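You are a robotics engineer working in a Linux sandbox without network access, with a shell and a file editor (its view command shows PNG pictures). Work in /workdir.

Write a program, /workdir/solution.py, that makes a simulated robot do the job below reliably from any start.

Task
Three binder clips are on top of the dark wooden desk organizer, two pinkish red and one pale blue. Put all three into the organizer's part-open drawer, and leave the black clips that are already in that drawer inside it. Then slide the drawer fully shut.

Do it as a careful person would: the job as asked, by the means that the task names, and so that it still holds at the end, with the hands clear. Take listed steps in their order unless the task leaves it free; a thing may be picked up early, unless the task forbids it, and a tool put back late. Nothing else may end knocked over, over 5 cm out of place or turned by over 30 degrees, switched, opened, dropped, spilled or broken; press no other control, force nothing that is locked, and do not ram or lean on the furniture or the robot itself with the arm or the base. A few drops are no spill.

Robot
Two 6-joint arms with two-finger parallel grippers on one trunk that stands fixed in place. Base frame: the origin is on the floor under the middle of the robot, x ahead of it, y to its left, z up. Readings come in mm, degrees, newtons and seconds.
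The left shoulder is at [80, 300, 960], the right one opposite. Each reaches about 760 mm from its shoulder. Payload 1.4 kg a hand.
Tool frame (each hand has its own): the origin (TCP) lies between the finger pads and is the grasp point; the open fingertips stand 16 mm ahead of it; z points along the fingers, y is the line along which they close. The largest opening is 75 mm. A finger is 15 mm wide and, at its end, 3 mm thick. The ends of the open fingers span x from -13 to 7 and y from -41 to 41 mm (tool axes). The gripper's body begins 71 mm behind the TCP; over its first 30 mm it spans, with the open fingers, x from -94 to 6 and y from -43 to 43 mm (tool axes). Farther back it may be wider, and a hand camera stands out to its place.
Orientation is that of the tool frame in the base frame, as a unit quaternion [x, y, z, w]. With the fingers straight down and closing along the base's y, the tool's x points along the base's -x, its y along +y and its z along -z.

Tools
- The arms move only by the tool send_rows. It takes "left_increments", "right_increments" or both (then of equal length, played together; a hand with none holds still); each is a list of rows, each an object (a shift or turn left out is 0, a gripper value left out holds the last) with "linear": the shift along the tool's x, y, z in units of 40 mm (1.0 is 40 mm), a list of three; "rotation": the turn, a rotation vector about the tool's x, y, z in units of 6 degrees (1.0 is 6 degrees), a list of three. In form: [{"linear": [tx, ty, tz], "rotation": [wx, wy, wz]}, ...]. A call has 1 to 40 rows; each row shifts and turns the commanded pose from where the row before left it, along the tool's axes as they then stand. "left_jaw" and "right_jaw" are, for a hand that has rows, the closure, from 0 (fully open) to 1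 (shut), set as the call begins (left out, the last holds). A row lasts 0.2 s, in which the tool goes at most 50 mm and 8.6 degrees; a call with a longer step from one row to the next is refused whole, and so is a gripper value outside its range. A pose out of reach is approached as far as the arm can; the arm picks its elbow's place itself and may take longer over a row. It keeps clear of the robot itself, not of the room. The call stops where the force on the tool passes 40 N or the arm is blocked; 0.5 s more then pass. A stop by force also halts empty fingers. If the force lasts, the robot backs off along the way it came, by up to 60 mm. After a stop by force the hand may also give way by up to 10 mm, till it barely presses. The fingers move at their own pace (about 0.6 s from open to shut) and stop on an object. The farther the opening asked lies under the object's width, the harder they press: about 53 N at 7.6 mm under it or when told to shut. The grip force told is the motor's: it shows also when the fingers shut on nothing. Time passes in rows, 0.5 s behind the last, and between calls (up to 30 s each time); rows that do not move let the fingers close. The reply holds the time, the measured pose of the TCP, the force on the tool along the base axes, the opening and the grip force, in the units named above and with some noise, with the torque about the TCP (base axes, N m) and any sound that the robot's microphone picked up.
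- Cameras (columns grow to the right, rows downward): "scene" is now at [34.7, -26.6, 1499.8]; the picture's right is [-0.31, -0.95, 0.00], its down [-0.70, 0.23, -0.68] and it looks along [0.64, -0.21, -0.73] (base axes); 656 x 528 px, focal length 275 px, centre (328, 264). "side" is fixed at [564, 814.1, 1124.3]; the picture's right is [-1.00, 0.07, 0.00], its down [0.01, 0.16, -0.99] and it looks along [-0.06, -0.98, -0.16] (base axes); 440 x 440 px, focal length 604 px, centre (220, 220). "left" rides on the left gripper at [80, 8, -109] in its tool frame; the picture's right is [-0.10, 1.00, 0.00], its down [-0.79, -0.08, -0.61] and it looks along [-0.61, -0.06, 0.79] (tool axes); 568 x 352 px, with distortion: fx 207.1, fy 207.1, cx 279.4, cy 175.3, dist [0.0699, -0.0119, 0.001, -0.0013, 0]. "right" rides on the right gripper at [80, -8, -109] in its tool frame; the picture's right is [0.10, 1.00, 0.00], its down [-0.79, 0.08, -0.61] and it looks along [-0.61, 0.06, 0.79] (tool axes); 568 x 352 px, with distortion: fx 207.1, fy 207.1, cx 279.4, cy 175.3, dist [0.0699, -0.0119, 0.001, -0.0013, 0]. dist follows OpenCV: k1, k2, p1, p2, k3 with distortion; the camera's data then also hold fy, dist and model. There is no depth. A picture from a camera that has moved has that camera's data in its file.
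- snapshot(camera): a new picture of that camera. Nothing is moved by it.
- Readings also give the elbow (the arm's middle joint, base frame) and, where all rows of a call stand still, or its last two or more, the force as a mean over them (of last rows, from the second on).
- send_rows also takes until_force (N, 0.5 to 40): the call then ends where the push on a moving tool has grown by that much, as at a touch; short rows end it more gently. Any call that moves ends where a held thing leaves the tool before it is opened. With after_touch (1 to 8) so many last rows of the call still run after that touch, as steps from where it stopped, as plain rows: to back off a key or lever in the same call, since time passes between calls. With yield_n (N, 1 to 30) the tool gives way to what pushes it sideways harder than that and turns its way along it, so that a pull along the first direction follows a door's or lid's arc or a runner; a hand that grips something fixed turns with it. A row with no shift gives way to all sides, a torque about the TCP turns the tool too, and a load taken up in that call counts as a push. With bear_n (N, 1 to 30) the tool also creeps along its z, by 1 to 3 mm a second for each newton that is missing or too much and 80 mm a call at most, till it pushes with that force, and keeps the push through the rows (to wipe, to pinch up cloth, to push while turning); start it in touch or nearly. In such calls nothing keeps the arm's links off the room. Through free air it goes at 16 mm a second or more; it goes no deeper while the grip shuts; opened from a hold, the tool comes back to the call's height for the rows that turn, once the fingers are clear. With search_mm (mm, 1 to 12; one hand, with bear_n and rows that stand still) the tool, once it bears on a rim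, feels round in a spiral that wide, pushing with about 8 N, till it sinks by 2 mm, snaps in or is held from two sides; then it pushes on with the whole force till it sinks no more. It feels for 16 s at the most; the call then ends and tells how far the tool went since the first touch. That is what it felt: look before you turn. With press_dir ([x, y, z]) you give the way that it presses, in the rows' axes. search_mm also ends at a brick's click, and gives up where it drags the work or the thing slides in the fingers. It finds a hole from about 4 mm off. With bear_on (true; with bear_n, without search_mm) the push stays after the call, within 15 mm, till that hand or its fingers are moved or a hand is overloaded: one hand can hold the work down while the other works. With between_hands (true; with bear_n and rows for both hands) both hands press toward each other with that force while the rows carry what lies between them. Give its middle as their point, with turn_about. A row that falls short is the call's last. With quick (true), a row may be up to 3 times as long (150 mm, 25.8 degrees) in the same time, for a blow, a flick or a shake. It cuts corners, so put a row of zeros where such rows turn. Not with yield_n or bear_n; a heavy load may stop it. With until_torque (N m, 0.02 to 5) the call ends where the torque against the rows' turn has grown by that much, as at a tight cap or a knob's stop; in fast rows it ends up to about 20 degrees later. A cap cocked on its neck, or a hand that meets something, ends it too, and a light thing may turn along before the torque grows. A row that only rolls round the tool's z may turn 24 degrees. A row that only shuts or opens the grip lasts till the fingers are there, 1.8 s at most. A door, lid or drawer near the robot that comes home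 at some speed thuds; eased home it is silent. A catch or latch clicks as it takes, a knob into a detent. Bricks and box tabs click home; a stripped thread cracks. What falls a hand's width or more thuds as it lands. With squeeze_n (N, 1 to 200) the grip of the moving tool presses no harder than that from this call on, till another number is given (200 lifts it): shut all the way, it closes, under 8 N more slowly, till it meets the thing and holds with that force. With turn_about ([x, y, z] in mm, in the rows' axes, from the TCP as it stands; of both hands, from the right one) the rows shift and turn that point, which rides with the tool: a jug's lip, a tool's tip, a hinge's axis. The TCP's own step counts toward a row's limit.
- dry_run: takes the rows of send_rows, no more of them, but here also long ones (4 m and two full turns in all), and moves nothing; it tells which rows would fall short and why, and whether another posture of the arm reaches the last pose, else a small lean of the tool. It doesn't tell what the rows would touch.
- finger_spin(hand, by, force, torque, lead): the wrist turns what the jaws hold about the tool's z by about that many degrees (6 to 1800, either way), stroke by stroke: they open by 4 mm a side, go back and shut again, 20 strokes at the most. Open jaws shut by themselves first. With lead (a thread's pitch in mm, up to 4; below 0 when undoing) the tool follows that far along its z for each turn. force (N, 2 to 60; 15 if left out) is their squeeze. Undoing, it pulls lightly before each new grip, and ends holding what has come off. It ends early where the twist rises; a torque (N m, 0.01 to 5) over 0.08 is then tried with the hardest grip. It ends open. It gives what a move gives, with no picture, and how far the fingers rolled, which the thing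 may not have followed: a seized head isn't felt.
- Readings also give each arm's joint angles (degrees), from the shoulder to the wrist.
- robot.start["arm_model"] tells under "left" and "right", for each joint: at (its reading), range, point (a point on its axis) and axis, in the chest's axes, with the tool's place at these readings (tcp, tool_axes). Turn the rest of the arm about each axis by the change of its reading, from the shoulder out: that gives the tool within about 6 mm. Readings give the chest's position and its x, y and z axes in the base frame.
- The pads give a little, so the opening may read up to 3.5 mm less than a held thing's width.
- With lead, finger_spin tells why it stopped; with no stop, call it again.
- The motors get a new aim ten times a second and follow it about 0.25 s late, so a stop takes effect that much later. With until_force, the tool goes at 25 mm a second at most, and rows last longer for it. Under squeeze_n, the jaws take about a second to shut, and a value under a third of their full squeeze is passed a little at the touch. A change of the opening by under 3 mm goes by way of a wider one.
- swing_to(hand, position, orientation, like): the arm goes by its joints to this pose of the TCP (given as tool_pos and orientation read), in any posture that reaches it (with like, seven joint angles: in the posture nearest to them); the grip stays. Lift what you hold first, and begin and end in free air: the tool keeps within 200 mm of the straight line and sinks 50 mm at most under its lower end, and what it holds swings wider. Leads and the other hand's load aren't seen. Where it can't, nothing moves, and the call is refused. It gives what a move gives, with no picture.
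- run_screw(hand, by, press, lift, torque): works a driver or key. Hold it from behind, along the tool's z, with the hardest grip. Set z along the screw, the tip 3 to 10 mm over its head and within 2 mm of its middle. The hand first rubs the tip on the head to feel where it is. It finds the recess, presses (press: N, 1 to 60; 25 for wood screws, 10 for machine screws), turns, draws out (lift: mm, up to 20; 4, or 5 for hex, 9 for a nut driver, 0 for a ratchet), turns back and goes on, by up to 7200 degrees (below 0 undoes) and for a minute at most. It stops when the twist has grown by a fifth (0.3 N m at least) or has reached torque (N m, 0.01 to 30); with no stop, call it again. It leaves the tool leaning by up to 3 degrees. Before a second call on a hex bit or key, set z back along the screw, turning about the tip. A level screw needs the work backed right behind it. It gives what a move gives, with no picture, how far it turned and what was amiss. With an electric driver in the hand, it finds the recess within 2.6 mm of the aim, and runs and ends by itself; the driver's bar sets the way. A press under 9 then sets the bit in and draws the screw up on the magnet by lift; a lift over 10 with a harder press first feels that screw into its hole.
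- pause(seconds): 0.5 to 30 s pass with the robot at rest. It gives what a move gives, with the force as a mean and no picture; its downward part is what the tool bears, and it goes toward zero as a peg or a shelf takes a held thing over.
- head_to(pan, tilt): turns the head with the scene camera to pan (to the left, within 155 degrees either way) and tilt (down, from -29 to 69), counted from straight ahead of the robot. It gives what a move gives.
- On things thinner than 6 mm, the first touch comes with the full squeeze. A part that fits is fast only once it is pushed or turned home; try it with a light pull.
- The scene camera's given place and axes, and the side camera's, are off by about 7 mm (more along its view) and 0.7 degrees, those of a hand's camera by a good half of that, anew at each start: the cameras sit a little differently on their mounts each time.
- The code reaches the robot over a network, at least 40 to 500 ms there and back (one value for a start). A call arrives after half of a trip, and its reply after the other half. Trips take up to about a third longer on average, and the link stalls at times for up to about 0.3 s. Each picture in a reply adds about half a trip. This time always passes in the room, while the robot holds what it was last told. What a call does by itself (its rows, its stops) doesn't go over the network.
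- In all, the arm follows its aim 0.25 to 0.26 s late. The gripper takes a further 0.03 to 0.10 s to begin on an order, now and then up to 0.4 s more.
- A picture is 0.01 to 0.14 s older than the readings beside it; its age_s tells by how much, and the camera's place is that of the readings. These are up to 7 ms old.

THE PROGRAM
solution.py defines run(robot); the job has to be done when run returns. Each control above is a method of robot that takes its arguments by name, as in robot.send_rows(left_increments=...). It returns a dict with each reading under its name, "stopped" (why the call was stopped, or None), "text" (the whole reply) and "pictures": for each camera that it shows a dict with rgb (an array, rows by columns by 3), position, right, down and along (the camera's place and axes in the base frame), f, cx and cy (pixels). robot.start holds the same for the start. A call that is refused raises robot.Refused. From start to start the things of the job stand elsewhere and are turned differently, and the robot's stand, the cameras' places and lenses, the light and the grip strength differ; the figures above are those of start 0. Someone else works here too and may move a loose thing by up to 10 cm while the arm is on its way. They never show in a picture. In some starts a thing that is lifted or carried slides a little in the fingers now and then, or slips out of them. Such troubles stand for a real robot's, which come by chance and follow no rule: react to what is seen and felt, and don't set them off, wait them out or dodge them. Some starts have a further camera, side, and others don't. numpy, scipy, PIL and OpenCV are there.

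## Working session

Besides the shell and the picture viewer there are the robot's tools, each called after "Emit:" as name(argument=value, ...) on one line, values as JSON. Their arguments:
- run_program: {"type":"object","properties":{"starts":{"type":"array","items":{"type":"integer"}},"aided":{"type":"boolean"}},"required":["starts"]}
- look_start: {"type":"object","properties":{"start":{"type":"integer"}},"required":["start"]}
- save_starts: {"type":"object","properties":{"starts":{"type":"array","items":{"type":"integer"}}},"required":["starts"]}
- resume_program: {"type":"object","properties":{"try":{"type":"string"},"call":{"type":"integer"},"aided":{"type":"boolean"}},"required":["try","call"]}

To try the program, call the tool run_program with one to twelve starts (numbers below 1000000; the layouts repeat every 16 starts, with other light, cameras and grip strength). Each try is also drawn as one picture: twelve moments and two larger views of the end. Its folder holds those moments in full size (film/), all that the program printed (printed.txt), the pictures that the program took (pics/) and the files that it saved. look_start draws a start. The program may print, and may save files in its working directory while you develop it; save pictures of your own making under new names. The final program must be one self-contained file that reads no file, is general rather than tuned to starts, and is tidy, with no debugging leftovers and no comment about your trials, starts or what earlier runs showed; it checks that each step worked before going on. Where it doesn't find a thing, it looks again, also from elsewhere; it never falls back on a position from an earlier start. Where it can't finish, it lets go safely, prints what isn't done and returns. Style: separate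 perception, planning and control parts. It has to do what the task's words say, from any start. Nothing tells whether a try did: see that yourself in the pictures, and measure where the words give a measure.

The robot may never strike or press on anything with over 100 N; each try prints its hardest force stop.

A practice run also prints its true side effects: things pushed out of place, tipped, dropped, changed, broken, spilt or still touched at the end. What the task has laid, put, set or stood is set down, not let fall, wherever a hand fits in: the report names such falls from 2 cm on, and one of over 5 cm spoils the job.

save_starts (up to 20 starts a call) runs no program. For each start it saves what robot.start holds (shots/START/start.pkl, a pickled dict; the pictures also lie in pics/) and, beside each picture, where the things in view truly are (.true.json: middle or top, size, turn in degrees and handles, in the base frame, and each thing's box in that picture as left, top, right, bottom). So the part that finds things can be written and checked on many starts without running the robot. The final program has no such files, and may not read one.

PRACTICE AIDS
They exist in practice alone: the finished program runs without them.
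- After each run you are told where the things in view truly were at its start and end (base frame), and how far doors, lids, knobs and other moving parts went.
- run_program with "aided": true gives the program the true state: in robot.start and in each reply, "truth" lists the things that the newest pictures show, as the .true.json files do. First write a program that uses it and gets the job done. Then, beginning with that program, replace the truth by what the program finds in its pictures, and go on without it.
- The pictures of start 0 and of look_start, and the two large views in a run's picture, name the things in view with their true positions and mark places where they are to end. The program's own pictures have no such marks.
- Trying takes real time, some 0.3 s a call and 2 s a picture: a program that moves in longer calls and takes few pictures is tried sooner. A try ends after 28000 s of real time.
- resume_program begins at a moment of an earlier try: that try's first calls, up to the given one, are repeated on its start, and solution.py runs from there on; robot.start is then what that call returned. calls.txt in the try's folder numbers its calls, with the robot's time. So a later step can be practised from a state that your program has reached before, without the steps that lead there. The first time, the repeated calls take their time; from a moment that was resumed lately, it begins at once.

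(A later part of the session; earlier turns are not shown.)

```bash
cd /workdir; ls; wc -l src/*.py dev/*.py; cat src/a_geometry.py src/b_models.py
```

```text
dev
pics
runs
shots
solution.py
src
start0
v
  173 src/a_geometry.py
  130 src/b_models.py
   65 src/b_zlinkage.py
  244 src/c_vision.py
  114 src/d_sight.py
  237 src/e_things.py
  141 src/f_planning.py
   54 src/g_control.py
   55 dev/anchor.py
   31 dev/base.py
   29 dev/calfit.py
   13 dev/e1.py
   22 dev/e2.py
   12 dev/e3.py
   33 dev/e4.py
   48 dev/kin.py
   19 dev/kin0.py
   31 dev/lib.py
   79 dev/m0.py
   12 dev/mont.py
   40 dev/ph.py
   23 dev/replay.py
   90 dev/sfm.py
   18 dev/spy.py
 1713 total
"""Put the three coloured binder clips into the desk organizer's drawer and shut it.

Lengths are in mm and angles in degrees. Unless a name says otherwise, places are given in the
organizer's frame: origin in the middle of its top, x toward its back, y to the left, z up.
"""
import itertools
from dataclasses import dataclass, replace

import cv2
import numpy as np
from scipy.ndimage import map_coordinates
from scipy.optimize import minimize
from scipy.spatial import ConvexHull
from scipy.spatial.transform import Rotation


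# ======================================================================================
# Geometry
# ======================================================================================

UP = np.array([0.0, 0.0, 1.0])


class Trouble(Exception):
    """A step did not work."""


def unit(v):
    return v / np.maximum(np.linalg.norm(v, axis=-1, keepdims=True), 1e-9)


def wrap(angle, period=360.0):
    return (angle + period / 2) % period - period / 2


def turn(vector):
    """The rotation matrix of a rotation vector."""
    return Rotation.from_rotvec(np.array(vector, float), degrees=True).as_matrix()


def turn_vector(matrix):
    return Rotation.from_matrix(matrix).as_rotvec(degrees=True)


def grid(*axes):
    return np.stack(np.meshgrid(*axes, indexing="ij"), -1).reshape(-1, len(axes)).astype(float)


def steps(low, high, step):
    return np.arange(low, high + step / 2, step, dtype=float)


class Pose:
    """A rigid placement, or a row of them: p is the origin, the columns of R are the axes."""

    def __init__(self, p=(0, 0, 0), R=np.eye(3)):
        self.p, self.R = np.array(p, float), np.array(R, float)

    @classmethod
    def row(cls, poses):
        return cls([pose.p for pose in poses], [pose.R for pose in poses])

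    def __getitem__(self, which):
        return Pose(self.p[which], self.R[which])

    def __len__(self):
        return len(self.p)

    def __call__(self, points):
        """The points carried by the pose, or by each pose of the row."""
        origin = self.p if self.p.ndim == 1 else self.p[:, None]
        return np.asarray(points, float) @ np.swapaxes(self.R, -1, -2) + origin

    def __matmul__(self, other):
        return Pose(self.p + (self.R @ other.p[..., None])[..., 0], self.R @ other.R)

    def inverse(self):
        return Pose(R=np.swapaxes(self.R, -1, -2)) @ Pose(-self.p)

    def shifted(self, shift):
        return Pose(self.p + shift, self.R)

    def nudged(self, twist):
        """Shifted by twist[:3] and turned about its own origin by twist[3:]."""
        return Pose(self.p + twist[..., :3], turn(twist[..., 3:]) @ self.R)

    def twist_to(self, other):
        return np.concatenate([other.p - self.p, turn_vector(other.R @ np.swapaxes(self.R, -1, -2))], -1)

    def path_to(self, other, stride):
        """A row of poses up to the other one, at most stride mm and a fifth as many degrees apart."""
        twist = self.twist_to(other)
        count = int(max(np.linalg.norm(twist[:3]), 5 * np.linalg.norm(twist[3:])) / stride) + 1
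        return self.nudged(np.arange(1, count + 1)[:, None] / count * twist)


def tool_axes(heading, tilt):
    """The tool pointing down, with its fingers tilted toward the heading."""
    angles = np.stack(np.broadcast_arrays(heading, -np.asarray(tilt, float)), -1)
    return Rotation.from_euler("ZY", angles, degrees=True).as_matrix() * [-1, 1, -1]


class Solid:
    """A convex body of one material, whose edges may be rounded."""

    def __init__(self, corners, material, radius=0.0, part="body"):
        self.corners, self.material = np.array(corners, float), material
        self.radius, self.part = radius, part
        hull = ConvexHull(self.corners)
        self.planes = np.unique(hull.equations.round(6) + 0.0, axis=0)
        on = np.abs(self.corners @ self.planes[:, :3].T + self.planes[:, 3]) < 1e-2
        self.edges = np.array([(*np.flatnonzero(on[:, a] & on[:, b]), a, b)
                               for a, b in itertools.combinations(range(len(self.planes)), 2)
                               if (on[:, a] & on[:, b]).sum() == 2])

    @classmethod
    def box(cls, x, y, z, material, radius=0.0, part="body"):
        sides = [(min(side) + radius, max(side) - radius) for side in (x, y, z)]
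        return cls(grid(*sides), material, radius, part)

    def placed(self, pose):
        other = object.__new__(Solid)
        other.__dict__.update(self.__dict__)
        normals = self.planes[:, :3] @ pose.R.T
        other.corners = pose(self.corners)
        other.planes = np.c_[normals, self.planes[:, 3] - normals @ pose.p]
        return other

    def gap(self, points):
        """About how far the points lie outside of it; below 0 inside."""
        beyond = points @ self.planes[:, :3].T + self.planes[:, 3]
        deepest = beyond.max(-1)
        return np.where(deepest > 0, np.linalg.norm(np.maximum(beyond, 0), axis=-1), deepest) - self.radius

    def edge_points(self, spacing):
        ends = self.corners[self.edges[:, :2]]
        return np.vstack([np.linspace(a, b, int(np.linalg.norm(b - a) / spacing) + 2) for a, b in ends])

    def hit(self, eye, rays):
        """How far each ray from the eye goes till it meets the body (inf if it never does)."""
        height = eye @ self.planes[:, :3].T + self.planes[:, 3] - 0.7 * self.radius
        slope = rays @ self.planes[:, :3].T
        reach = -height / np.where(np.abs(slope) < 1e-9, 1e-9, slope)
        enter = np.where(slope < -1e-9, reach, -np.inf).max(1)
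        leave = np.where(slope >= -1e-9, reach, np.inf).min(1)
        return np.where((enter < leave) & (enter > 0), enter, np.inf)

    def outline(self, eye, spacing):
        """Points on the silhouette seen from the eye, with the outward direction at each.

        The spacing is an angle in radians."""
        facing = self.planes[:, :3] @ eye + self.planes[:, 3] > 0
        points, outward = [np.zeros((0, 3))], [np.zeros((0, 3))]
        for i, j, a, b in self.edges[facing[self.edges[:, 2]] != facing[self.edges[:, 3]]]:
            start, along = self.corners[i], self.corners[j] - self.corners[i]
            fine = start + np.linspace(0, 1, 41)[:, None] * along
            arc = np.r_[0, np.cumsum(np.linalg.norm(np.diff(unit(fine - eye), axis=0), axis=1))]
            count = int(round(arc[-1] / spacing))
            if count:
                share = np.interp((np.arange(count) + 0.5) / count * arc[-1], arc, np.linspace(0, 1, 41))
                normal = unit(np.cross(along, start - eye))
                normal *= np.sign(normal @ (start - self.corners.mean(0)))
                points.append(start + share[:, None] * along + self.radius * normal)
                outward.append(np.tile(normal, (count, 1)))
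        return np.vstack(points), np.vstack(outward)


def first_hit(solids, eye, rays):
    """For each ray the index of the solid that it meets first (-1 for none) and the distance."""
    reach = np.array([solid.hit(eye, rays) for solid in solids])
    return np.where(np.isfinite(reach.min(0)), reach.argmin(0), -1), reach.min(0)


# ======================================================================================
# Models: the shapes of the organizer, the clips and the hand
# ======================================================================================

COLOURS = {"dark": (55, 33, 28), "front": (105, 38, 18), "inner": (70, 36, 9), "desk": (170, 125, 70),
           "black": (22, 16, 10), "label": (220, 190, 140), "behind": (160, 110, 55), "grey": (75, 65, 58)}

TOP_X, TOP_Y = 95.0, 317.5
DESK_Z = -90.0
FRONT_X, FRONT_Z = -89.5, (-79.5, -13.0)
DRAWER_Y, DRAWER_HALF = -150.0, 128.5
DRAWER_X = (-69.0, 63.0)
FLOOR_Z, WALL_Z = -74.0, -29.0
DRAWER_TRAVEL = 110.0


def drawer_front(y, part):
    return [Solid.box((FRONT_X, FRONT_X + 13.5), (y - 141, y + 141), FRONT_Z, "front", 3.5, part),
            Solid.box((FRONT_X - 0.8, FRONT_X + 1), (y - 23, y + 23), (-39.5, -21.5), "black", 0, part),
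            Solid.box((FRONT_X - 1.1, FRONT_X), (y - 17.2, y + 17.2), (-36, -26), "label", 0, part),
            Solid.box((-102.3, FRONT_X + 3), (y - 5.3, y + 5.3), (-59.5, -42), "black", 2.5, part)]


def organizer_solids():
    """The organizer on its desk; the parts "drawer" are given as they lie when it is shut."""
    left, right = DRAWER_Y + DRAWER_HALF, DRAWER_Y - DRAWER_HALF
    length, low = (FRONT_X + 13, DRAWER_X[1] + 6), FLOOR_Z - 5
    return [Solid.box((-TOP_X, TOP_X), (-TOP_Y, TOP_Y), (-12.5, 0), "dark", 3.9),
            Solid.box((-91.5, 91.5), (TOP_Y - 12, TOP_Y), (-2, 6.3), "dark", 3.5),
            Solid.box((-91.5, 91.5), (-TOP_Y, 12 - TOP_Y), (-2, 6.3), "dark", 3.5),
            Solid.box((-85, 85), (-6, 305), (DESK_Z, -9), "dark"),
            Solid.box((-85, 85), (-305, -294), (DESK_Z, -9), "dark"),
            Solid.box((-85, 85), (-305, 0), (DESK_Z, -81), "dark"),
            Solid.box((75, 85), (-305, 0), (DESK_Z, -9), "inner"),
            *drawer_front(-DRAWER_Y, "body"),
            *drawer_front(DRAWER_Y, "drawer"),
            Solid.box(length, (left, left + 6), (low, WALL_Z), "inner", 0, "drawer"),
            Solid.box(length, (right - 6, right), (low, WALL_Z), "inner", 0, "drawer"),
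            Solid.box((length[0], DRAWER_X[0]), (right, left), (low, WALL_Z), "inner", 0, "drawer"),
            Solid.box(length, (right, left), (low, FLOOR_Z), "inner", 0, "drawer"),
            Solid.box((-165, 400), (-330, 900), (DESK_Z - 30, DESK_Z), "desk")]


ORGANIZER = organizer_solids()
# What stands behind the organizer and at its right end is left alone.
OUT_OF_BOUNDS = [Solid.box((130, 400), (-700, 700), (DESK_Z, 450), "behind"),
                 Solid.box((-165, 130), (-700, -TOP_Y - 8), (DESK_Z, 50), "behind")]


@dataclass(eq=False)
class Kind:
    """A kind of loose thing. Its frame has the origin under its middle when it stands upright."""
    colour: str
    count: int
    size: tuple
    corners: np.ndarray
    wires: np.ndarray
    rests: list

    def box(self):
        length, width, height = self.size
        return Solid.box((-length / 2, length / 2), (-width / 2, width / 2), (0, height), "grey", 2.0, "loose")


def clip_kind(colour, count, length):
    """A binder clip: a prism with two wire handles, which rests upright, on a side or on an end."""
    corners = [(x, y, z) for x in (-length / 2, length / 2) for y, z in ((-10.75, 0), (10.75, 0), (0, 18.8))]
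    handle = np.array([(-0.25 * length, 2.5, 16), (-6, 9.5, 35.5), (6, 9.5, 35.5), (0.25 * length, 2.5, 16)])
    wires = [handle[k:k + 2] * [1, side, 1] for side in (-1, 1) for k in range(3)]
    rests = [Pose(), Pose((0, 7, 10.75), turn((92, 0, 0))), Pose((-7, 0, length / 2), turn((0, 90, 0)))]
    return Kind(colour, count, (length, 21.5, 36), np.array(corners), np.array(wires), rests)


RED, BLUE, BLACK = clip_kind("red", 2, 41), clip_kind("blue", 1, 32), clip_kind("black", 6, 32)
CASE = Kind("grey", 1, (165, 62, 40),
            np.vstack([grid((-82.5 + a, 82.5 - a), (-31 + b, 31 - b), (c, 40 - c))
                       for a, b, c in ((0, 13, 10), (13, 0, 10), (4, 4, 10), (13, 13, 0))]),
            np.zeros((0, 2, 3)), [Pose()])


@dataclass(eq=False)
class Thing:
    """A loose thing where it is believed to be; weight tells how well it was seen there."""
    kind: Kind
    pose: Pose
    weight: float = 0.0

    @property
    def middle(self):
        return self.pose((0, 0, 0.3 * self.kind.size[2]))

    def solid(self):
        return self.kind.box().placed(self.pose)


OPEN_GAP = 75.0
# Sections through a finger in the tool's frame: z, far x, near x, thickness.
FINGER = np.array([(16, -7.0, 5.2, 2.7), (-14, -29, 7.5, 5.9), (-35, -46, 8, 13.2), (-45, -64, 8, 17),
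                   (-53, -90, 8, 21), (-68, -90, 8, 25)])
PAD_GIVE = 0.6


def finger_solids(gap, stretches):
    """Both fingers from their tips on, so many stretches between sections."""
    return [Solid([(x, side * (gap / 2 + PAD_GIVE + y), z) for z, far, near, thickness in FINGER[k:k + 2]
                   for x in (far, near) for y in (0, thickness)], "grey", part="hand")
            for side in (-1, 1) for k in range(stretches)]


def hand_solids(gap):
    """The hand in the tool's frame, without its camera."""
    return finger_solids(gap, len(FINGER) - 1) + [
        Solid.box((-94, 8), (-43, 43), (-86, -60), "grey", part="hand"),
        Solid.box((-94, -15), (-29, 29), (-190, -86), "grey", part="hand")]




def hand_points(gap, camera):
    """Points all over the hand and its camera, whose pose is given, in the tool's frame."""
    fine = finger_solids(gap, 2)
    coarse = hand_solids(gap) + [Solid.box((-135, 0), (-40, 40), (-200, -120), "grey"),
                                 Solid.box((0, 85), (-20, 20), (-150, -122), "grey")]
    points = np.vstack([solid.edge_points(6) for solid in fine] + [solid.edge_points(24) for solid in coarse]
                       + [camera(Solid.box((-15, 15), (-15, 15), (-28, 2), "grey").edge_points(11))])
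    return points[np.unique(np.rint(points / 3), axis=0, return_index=True)[1]]


def finger_tips(gap):
    return grid(FINGER[0, 1:3], (-gap / 2 - 2, gap / 2 + 2), FINGER[:1, 0])
```

```bash
cd /workdir; cat src/b_zlinkage.py src/c_vision.py
```

```text
class Linkage:
    """An arm's links, for tool poses in the given frame."""

    UPPER, FORE, FORE_BEND, WRIST, SHOULDER_OUT = 264.0, 252.2, 13.8, 74.0, 20.0
    TOOL = np.array([44.0, 0.0, 166.3])
    LOW = np.array([-120.0, -80, 14, -85, 8, -113])
    HIGH = np.array([120.0, 112, 168, 85, 172, 113])

    def __init__(self, start, side, frame):
        points = np.array(start["arm_model"][side]["point"])
        chest = Pose(start["chest position"], np.array(start["chest axes"]).T)
        self.root = frame.inverse() @ chest @ Pose((*points[0, :2], points[1, 2]))

    def solve(self, pose):
        """Joint angles, the stretch left in the arm, and the joints' points and axes."""
        tool = self.root.inverse() @ pose
        wrist, x, z = tool.p - tool.R @ self.TOOL, tool.R[..., 0], tool.R[..., 2]
        out = unit(wrist * [1, 1, 0])
        across = np.cross(UP, out)
        pitch = np.arctan2((z * out).sum(-1), -z[..., 2])[..., None]
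        link, ahead = np.sin(pitch) * out - np.cos(pitch) * UP, np.cos(pitch) * out + np.sin(pitch) * UP
        shoulder, knuckle = self.SHOULDER_OUT * out, wrist - self.WRIST * link
        span = np.linalg.norm(knuckle - shoulder, axis=-1)

        def corner(a, b, opposite):
            return np.arccos(np.clip((a * a + b * b - opposite ** 2) / (2 * a * b), -1, 1))

        rise = np.arctan2(knuckle[..., 2], ((knuckle - shoulder) * out).sum(-1)) + corner(self.UPPER, span, self.FORE)
        elbow = shoulder + self.UPPER * (np.cos(rise)[..., None] * out + np.sin(rise)[..., None] * UP)
        lean = 90 - np.degrees(rise)
        bend = np.degrees(corner(self.UPPER, self.FORE, span)) - self.FORE_BEND
        joints = np.stack([np.degrees(np.arctan2(out[..., 1], out[..., 0])), lean, 180 - bend,
                           bend - lean - np.degrees(pitch[..., 0]),
                           np.degrees(np.arccos(np.clip((z * across).sum(-1), -1, 1))),
                           np.degrees(np.arctan2((x * np.cross(ahead, z)).sum(-1), -(x * ahead).sum(-1)))], -1)
        points = np.stack([0 * out, shoulder, elbow, knuckle, wrist, wrist], -2)
        axes = np.stack([0 * out + UP, across, across, across, -ahead, z], -2)
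        return joints, self.UPPER + self.FORE - span, self.root(points), axes @ self.root.R.T

    def joints(self, pose):
        return self.solve(pose)[0]

    def pose(self, joints):
        """The tool's pose at the joint angles."""
        swivel, lean, elbow, nod, wag, roll = np.radians(joints)
        out = np.array([np.cos(swivel), np.sin(swivel), 0])

        def toward(from_up):
            return np.sin(from_up) * out + np.cos(from_up) * UP

        link, ahead = toward(lean + elbow + nod), toward(lean + elbow + nod - np.pi / 2)
        wrist = (self.SHOULDER_OUT * out + self.UPPER * toward(lean) + self.WRIST * link
                 + self.FORE * toward(lean + elbow - np.radians(self.FORE_BEND)))
        z = np.cos(wag) * np.cross(UP, out) + np.sin(wag) * link
        x = np.sin(roll) * np.cross(ahead, z) - np.cos(roll) * ahead
        return self.root @ Pose(wrist, np.c_[x, np.cross(z, x), z]) @ Pose(self.TOOL)

    def spare(self, pose):
        """How much room is left to the nearest limit, in mm of stretch or degrees of a joint."""
        joints, stretch, _, _ = self.solve(pose)
        inside = np.minimum(joints - self.LOW, self.HIGH - joints)
        inside[..., 2] = self.HIGH[2] - joints[..., 2]
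        return np.minimum(stretch, 2 * inside.min(-1))


# ======================================================================================
# Perception: fitting the models' outlines to pictures
# ======================================================================================

TINT_AXES = np.array([[0.33, 0.33, 0.33], [1.0, -1.0, 0.0], [0.4, 0.4, -0.8]], np.float32)


class View:
    """A picture with its lens; stated is the camera's place as the robot reads it (base frame)."""

    def __init__(self, picture):
        self.rgb = np.asarray(picture["rgb"], np.float32)
        self.size = np.array(self.rgb.shape[1::-1])
        self.focal = np.array([picture["f"], picture.get("fy", picture["f"])], float)
        self.centre = np.array([picture["cx"], picture["cy"]], float) - 0.5
        self.dist = np.array(picture.get("dist", np.zeros(5)), float)
        u, _, v = np.linalg.svd(np.array([picture[axis] for axis in ("right", "down", "along")]).T)
        self.stated = Pose(picture["position"], u @ v)
        self.tint = self.blurred(0.7)
        self.free = np.ones(self.rgb.shape[:2], np.uint8)
        self.pose = None

    def blurred(self, sigma):
        return cv2.GaussianBlur(self.rgb, (0, 0), sigma) @ TINT_AXES.T

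    def likeness(self, colour):
        return likeness(cv2.GaussianBlur(self.rgb, (0, 0), 0.7), colour) * self.free

    def project(self, points):
        """Pixels of points given in the camera's frame."""
        flat = np.clip(points[..., :2] / np.maximum(points[..., 2:], 1.0), -1.8, 1.8)
        x, y = flat[..., 0], flat[..., 1]
        r2 = x * x + y * y
        k1, k2, p1, p2 = self.dist[:4]
        grow = 1 + k1 * r2 + k2 * r2 * r2
        return np.stack([x * grow + 2 * p1 * x * y + p2 * (r2 + 2 * x * x),
                         y * grow + 2 * p2 * x * y + p1 * (r2 + 2 * y * y)], -1) * self.focal + self.centre

    def rays(self, pixels):
        """Directions through the pixels, in the organizer's frame."""
        flat = cv2.undistortPoints(((pixels - self.centre) / self.focal).reshape(-1, 1, 2).astype(float),
                                   np.eye(3), self.dist).reshape(-1, 2)
        return unit(np.c_[flat, np.ones(len(flat))]) @ self.pose.R.T

    def pixels(self, points):
        """Pixels of points given in the organizer's frame."""
        return self.project(self.pose.inverse()(points))

    def shows(self, pixels, border=2):
        """Which pixels lie in the picture and aren't covered."""
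        inside = ((pixels >= border) & (pixels <= self.size - 1 - border)).all(-1)
        return inside & (self.nearest(self.free, pixels) > 0)

    def nearest(self, image, pixels):
        at = np.clip(np.rint(pixels).astype(int), 0, self.size - 1)
        return image[at[..., 1], at[..., 0]]

    def sample(self, image, pixels):
        where = [pixels[..., 1], pixels[..., 0]]
        return np.stack([map_coordinates(image[..., c], where, order=1, mode="nearest") for c in range(3)], -1)

    def silhouette(self, solids):
        """The mask of solids given in the camera's frame."""
        mask = np.zeros(self.rgb.shape[:2], np.uint8)
        for solid in solids:
            ends = solid.corners[solid.edges[:, :2]]
            points = np.linspace(ends[:, 0], ends[:, 1], 7).reshape(-1, 3)
            points = points[points[:, 2] > 5]
            if len(points) > 2:
                cv2.fillConvexPoly(mask, cv2.convexHull(np.rint(self.project(points) * 8).astype(np.int32)), 1, shift=3)
        return mask

    def cover(self, solids, margin):
        """Takes what the solids (camera's frame) hide out of use."""
        grown = cv2.dilate(self.silhouette(solids), np.ones((2 * margin + 1,) * 2, np.uint8))
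        self.free &= 1 - grown


@dataclass
class Marks:
    """Points on a model's visible outline, with the change of tint that is to be seen there."""
    parts: np.ndarray
    points: np.ndarray
    pixels: np.ndarray
    normals: np.ndarray
    contrast: np.ndarray

    def __getitem__(self, keep):
        return Marks(*(values[keep] for values in vars(self).values()))

    def __len__(self):
        return len(self.parts)

    def carried(self, poses):
        """The points in the camera's frame when the parts stand at the poses."""
        points = np.zeros_like(self.points)
        for part, pose in poses.items():
            points[self.parts == part] = pose(self.points[self.parts == part])
        return points


def outline_marks(view, solids, poses, spacing=4.5, only=None):
    """The marks of the solids whose parts stand at the poses (camera's frame)."""
    eye = np.zeros(3)
    placed = [solid.placed(poses[solid.part]) for solid in solids]
    pieces = [(k, *solid.outline(eye, spacing / view.focal[0])) for k, solid in enumerate(placed)
              if solid.material != "desk" and (only is None or solid.part in only)]
    owner = np.concatenate([np.full(len(points), k) for k, points, _ in pieces])
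    points, outward = (np.vstack([piece[k] for piece in pieces]) for k in (1, 2))
    distance = np.linalg.norm(points, axis=1)
    aside = outward * (distance[:, None] * 1.6 / view.focal[0] + 0.5)
    inner, _ = first_hit(placed, eye, unit(points - aside))
    outer, _ = first_hit(placed, eye, unit(points + aside))
    _, beyond = first_hit(placed, eye, unit(points + 0.4 * aside))
    colours = np.array([COLOURS[solid.material] for solid in placed] + [COLOURS["behind"]], float)
    contrast = (colours[outer] - colours[owner]) @ TINT_AXES.T
    pixels = view.project(points)
    along = unit(view.project(points + 0.1 * unit(np.cross(outward, points))) - pixels)
    normals = along[:, ::-1] * [1, -1]
    normals *= np.sign(((view.project(points + 0.1 * outward) - pixels) * normals).sum(1))[:, None]
    parts = np.array([solid.part for solid in solids])[owner]
    for part, pose in poses.items():
        points[parts == part] = pose.inverse()(points[parts == part])
    against_clutter = (outer < 0) & (parts == "body") & (points[:, 1] < -30)
    keep = (inner == owner) & (beyond > 0.97 * distance - 3) & contrast.any(1) & ~against_clutter
    return Marks(parts, points, pixels, normals, unit(contrast))[keep & (distance > 25)]


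def edge_strengths(view, marks, offsets):
    """The change of tint across each mark at each offset (a quarter pixel apart) along its normal."""
    wide = np.r_[offsets[0] - np.arange(4, 0, -1) / 4, offsets, offsets[-1] + np.arange(1, 5) / 4]
    sideways = np.array([-1.5, 0, 1.5])[:, None] * (marks.normals[:, ::-1] * [1, -1])[:, None, None]
    spots = marks.pixels[:, None, None] + wide[:, None, None] * marks.normals[:, None, None] + sideways
    profile = view.sample(view.tint, spots).mean(2)
    return profile[:, 8:] - profile[:, :-8]


def edge_offsets(view, marks, reach):
    """How far along its normal the picture has each mark's edge, and whether it has one."""
    offsets = steps(-reach, reach, 0.25)
    change = edge_strengths(view, marks, offsets)
    strength = np.einsum("nsc,nc->ns", change, marks.contrast)
    strength = np.where(strength > 0.45 * np.linalg.norm(change, axis=2), strength, 0)
    peaks = np.zeros_like(strength)
    middle = strength[:, 1:-1]
    peaks[:, 1:-1] = middle * (middle >= strength[:, :-2]) * (middle > strength[:, 2:])
    best = (np.sqrt(peaks) * (1 - 0.5 * (offsets / reach) ** 2)).argmax(1)
    return offsets[best], peaks[np.arange(len(best)), best] > 5


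@dataclass
class Fit:
    x: np.ndarray
    cov: np.ndarray
    marks: Marks
    matched: np.ndarray

    def support(self, part=None):
        """The share of the marks (of one part) that lie on an edge."""
        hits = self.matched if part is None else self.matched[self.marks.parts == part]
        return hits.sum() / max(len(hits), 12)


def fit_outline(view, solids, place, mean, cov, x=None, reaches=(6, 4, 2.5, 2), **marking):
    """Refines the numbers x for which place(x) gives the parts' poses in the camera's frame."""
    x = np.array(mean if x is None else x, float)
    prior = np.linalg.inv(cov)
    for reach in reaches:
        marks = outline_marks(view, solids, place(x), **marking)
        marks = marks[view.shows(marks.pixels, 4)]
        if not len(marks):
            return Fit(x, cov, marks, np.zeros(0, bool))
        offsets, found = edge_offsets(view, marks, reach)
        slopes = np.array([((view.project(marks.carried(place(x + nudge))) - marks.pixels) * marks.normals).sum(1)
                           for nudge in 0.01 * np.eye(len(x))]).T / 0.01
        change = np.zeros(len(x))
        for scale in reach * np.array([1, 0.6, 0.4, 0.3, 0.3, 0.3]):
            weights = found / (1 + ((offsets - slopes @ change) / scale) ** 2) ** 2 / 1.2 ** 2
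            information = slopes.T @ (slopes * weights[:, None]) + prior
            change = np.linalg.solve(information, slopes.T @ (weights * offsets) + prior @ (mean - x))
        x = x + change
    return Fit(x, np.linalg.inv(information), marks, found & (np.abs(offsets - slopes @ change) < 1.0))


def best_placements(view, marks, rotations, shifts, blur, count):
    """Indices of the placements of the marks (camera's frame) under which they best meet edges."""
    tint, scores, middles = view.blurred(blur), [], []
    for k in range(0, len(shifts), 2000):
        pixels = view.project(marks.points @ rotations[k:k + 2000].transpose(0, 2, 1) + shifts[k:k + 2000, None])
        across = 1.5 * blur * marks.normals
        change = view.nearest(tint, pixels + across) - view.nearest(tint, pixels - across)
        strength = np.tanh((change * marks.contrast).sum(-1) / 25)
        scores.append((strength * view.shows(pixels)).sum(1))
        middles.append(pixels[:, ::max(1, len(marks) // 8)])
    scores, middles, best = np.concatenate(scores), np.concatenate(middles), []
    for _ in range(count):
        best.append(scores.argmax())
        scores[np.abs(middles - middles[best[-1]]).max((1, 2)) < 3 * blur] = -np.inf
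    return best


def slid(opening):
    return Pose((-opening, 0, 0))


def organizer_parts(body, opening):
    return {"body": body, "drawer": body @ slid(opening)}


def find_opening(view, body):
    """How far the drawer stands open, roughly, when the organizer is at body in the camera's frame."""
    def score(opening):
        marks = outline_marks(view, ORGANIZER, organizer_parts(body, opening), only=["drawer"])
        marks = marks[view.shows(marks.pixels) & (marks.points[:, 0] < FRONT_X + 15)]
        return edge_offsets(view, marks, 2)[1].mean() if len(marks) > 15 else 0.0
    return max(steps(0, DRAWER_TRAVEL, 5), key=score)


def find_organizer(view):
    """Searches a picture of the head camera; gives the organizer's pose (base frame), the drawer's
    opening and the fit's support."""
    camera = view.stated.inverse()

    def pose(x):
        return Pose(x[:3], turn(UP * x[3]))

    def place(x):
        return organizer_parts(camera @ pose(x).nudged(np.r_[0, 0, 0, x[5:], 0]), x[4])

    marks = outline_marks(view, ORGANIZER, place(np.array([700, 0, 850, 0, 50, 0, 0.0])), 3, only=["body"])
    guesses = grid(steps(480, 940, 9), steps(-400, 400, 14), (790, 840, 890), steps(-20, 20, 4))
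    rotations = camera.R @ Rotation.from_euler("z", guesses[:, 3], degrees=True).as_matrix()
    spread = np.diag(np.array([40, 40, 40, 5, 15, 0.7, 0.7]) ** 2.0)
    fits = []
    for k in best_placements(view, marks[::3], rotations, camera(guesses[:, :3]), 1.8, 5):
        x = np.r_[guesses[k], 50, 0, 0]
        x = fit_outline(view, ORGANIZER, place, x, spread, reaches=(5, 4, 3, 2), spacing=2.5, only=["body"]).x
        x[4] = find_opening(view, place(x)["body"])
        fits.append(fit_outline(view, ORGANIZER, place, x, spread, reaches=(3, 2, 2), spacing=2.5))
    best = max(fits, key=Fit.support)
    view.pose = place(best.x)["body"].inverse()
    return pose(best.x), best.x[4], best.support()
```

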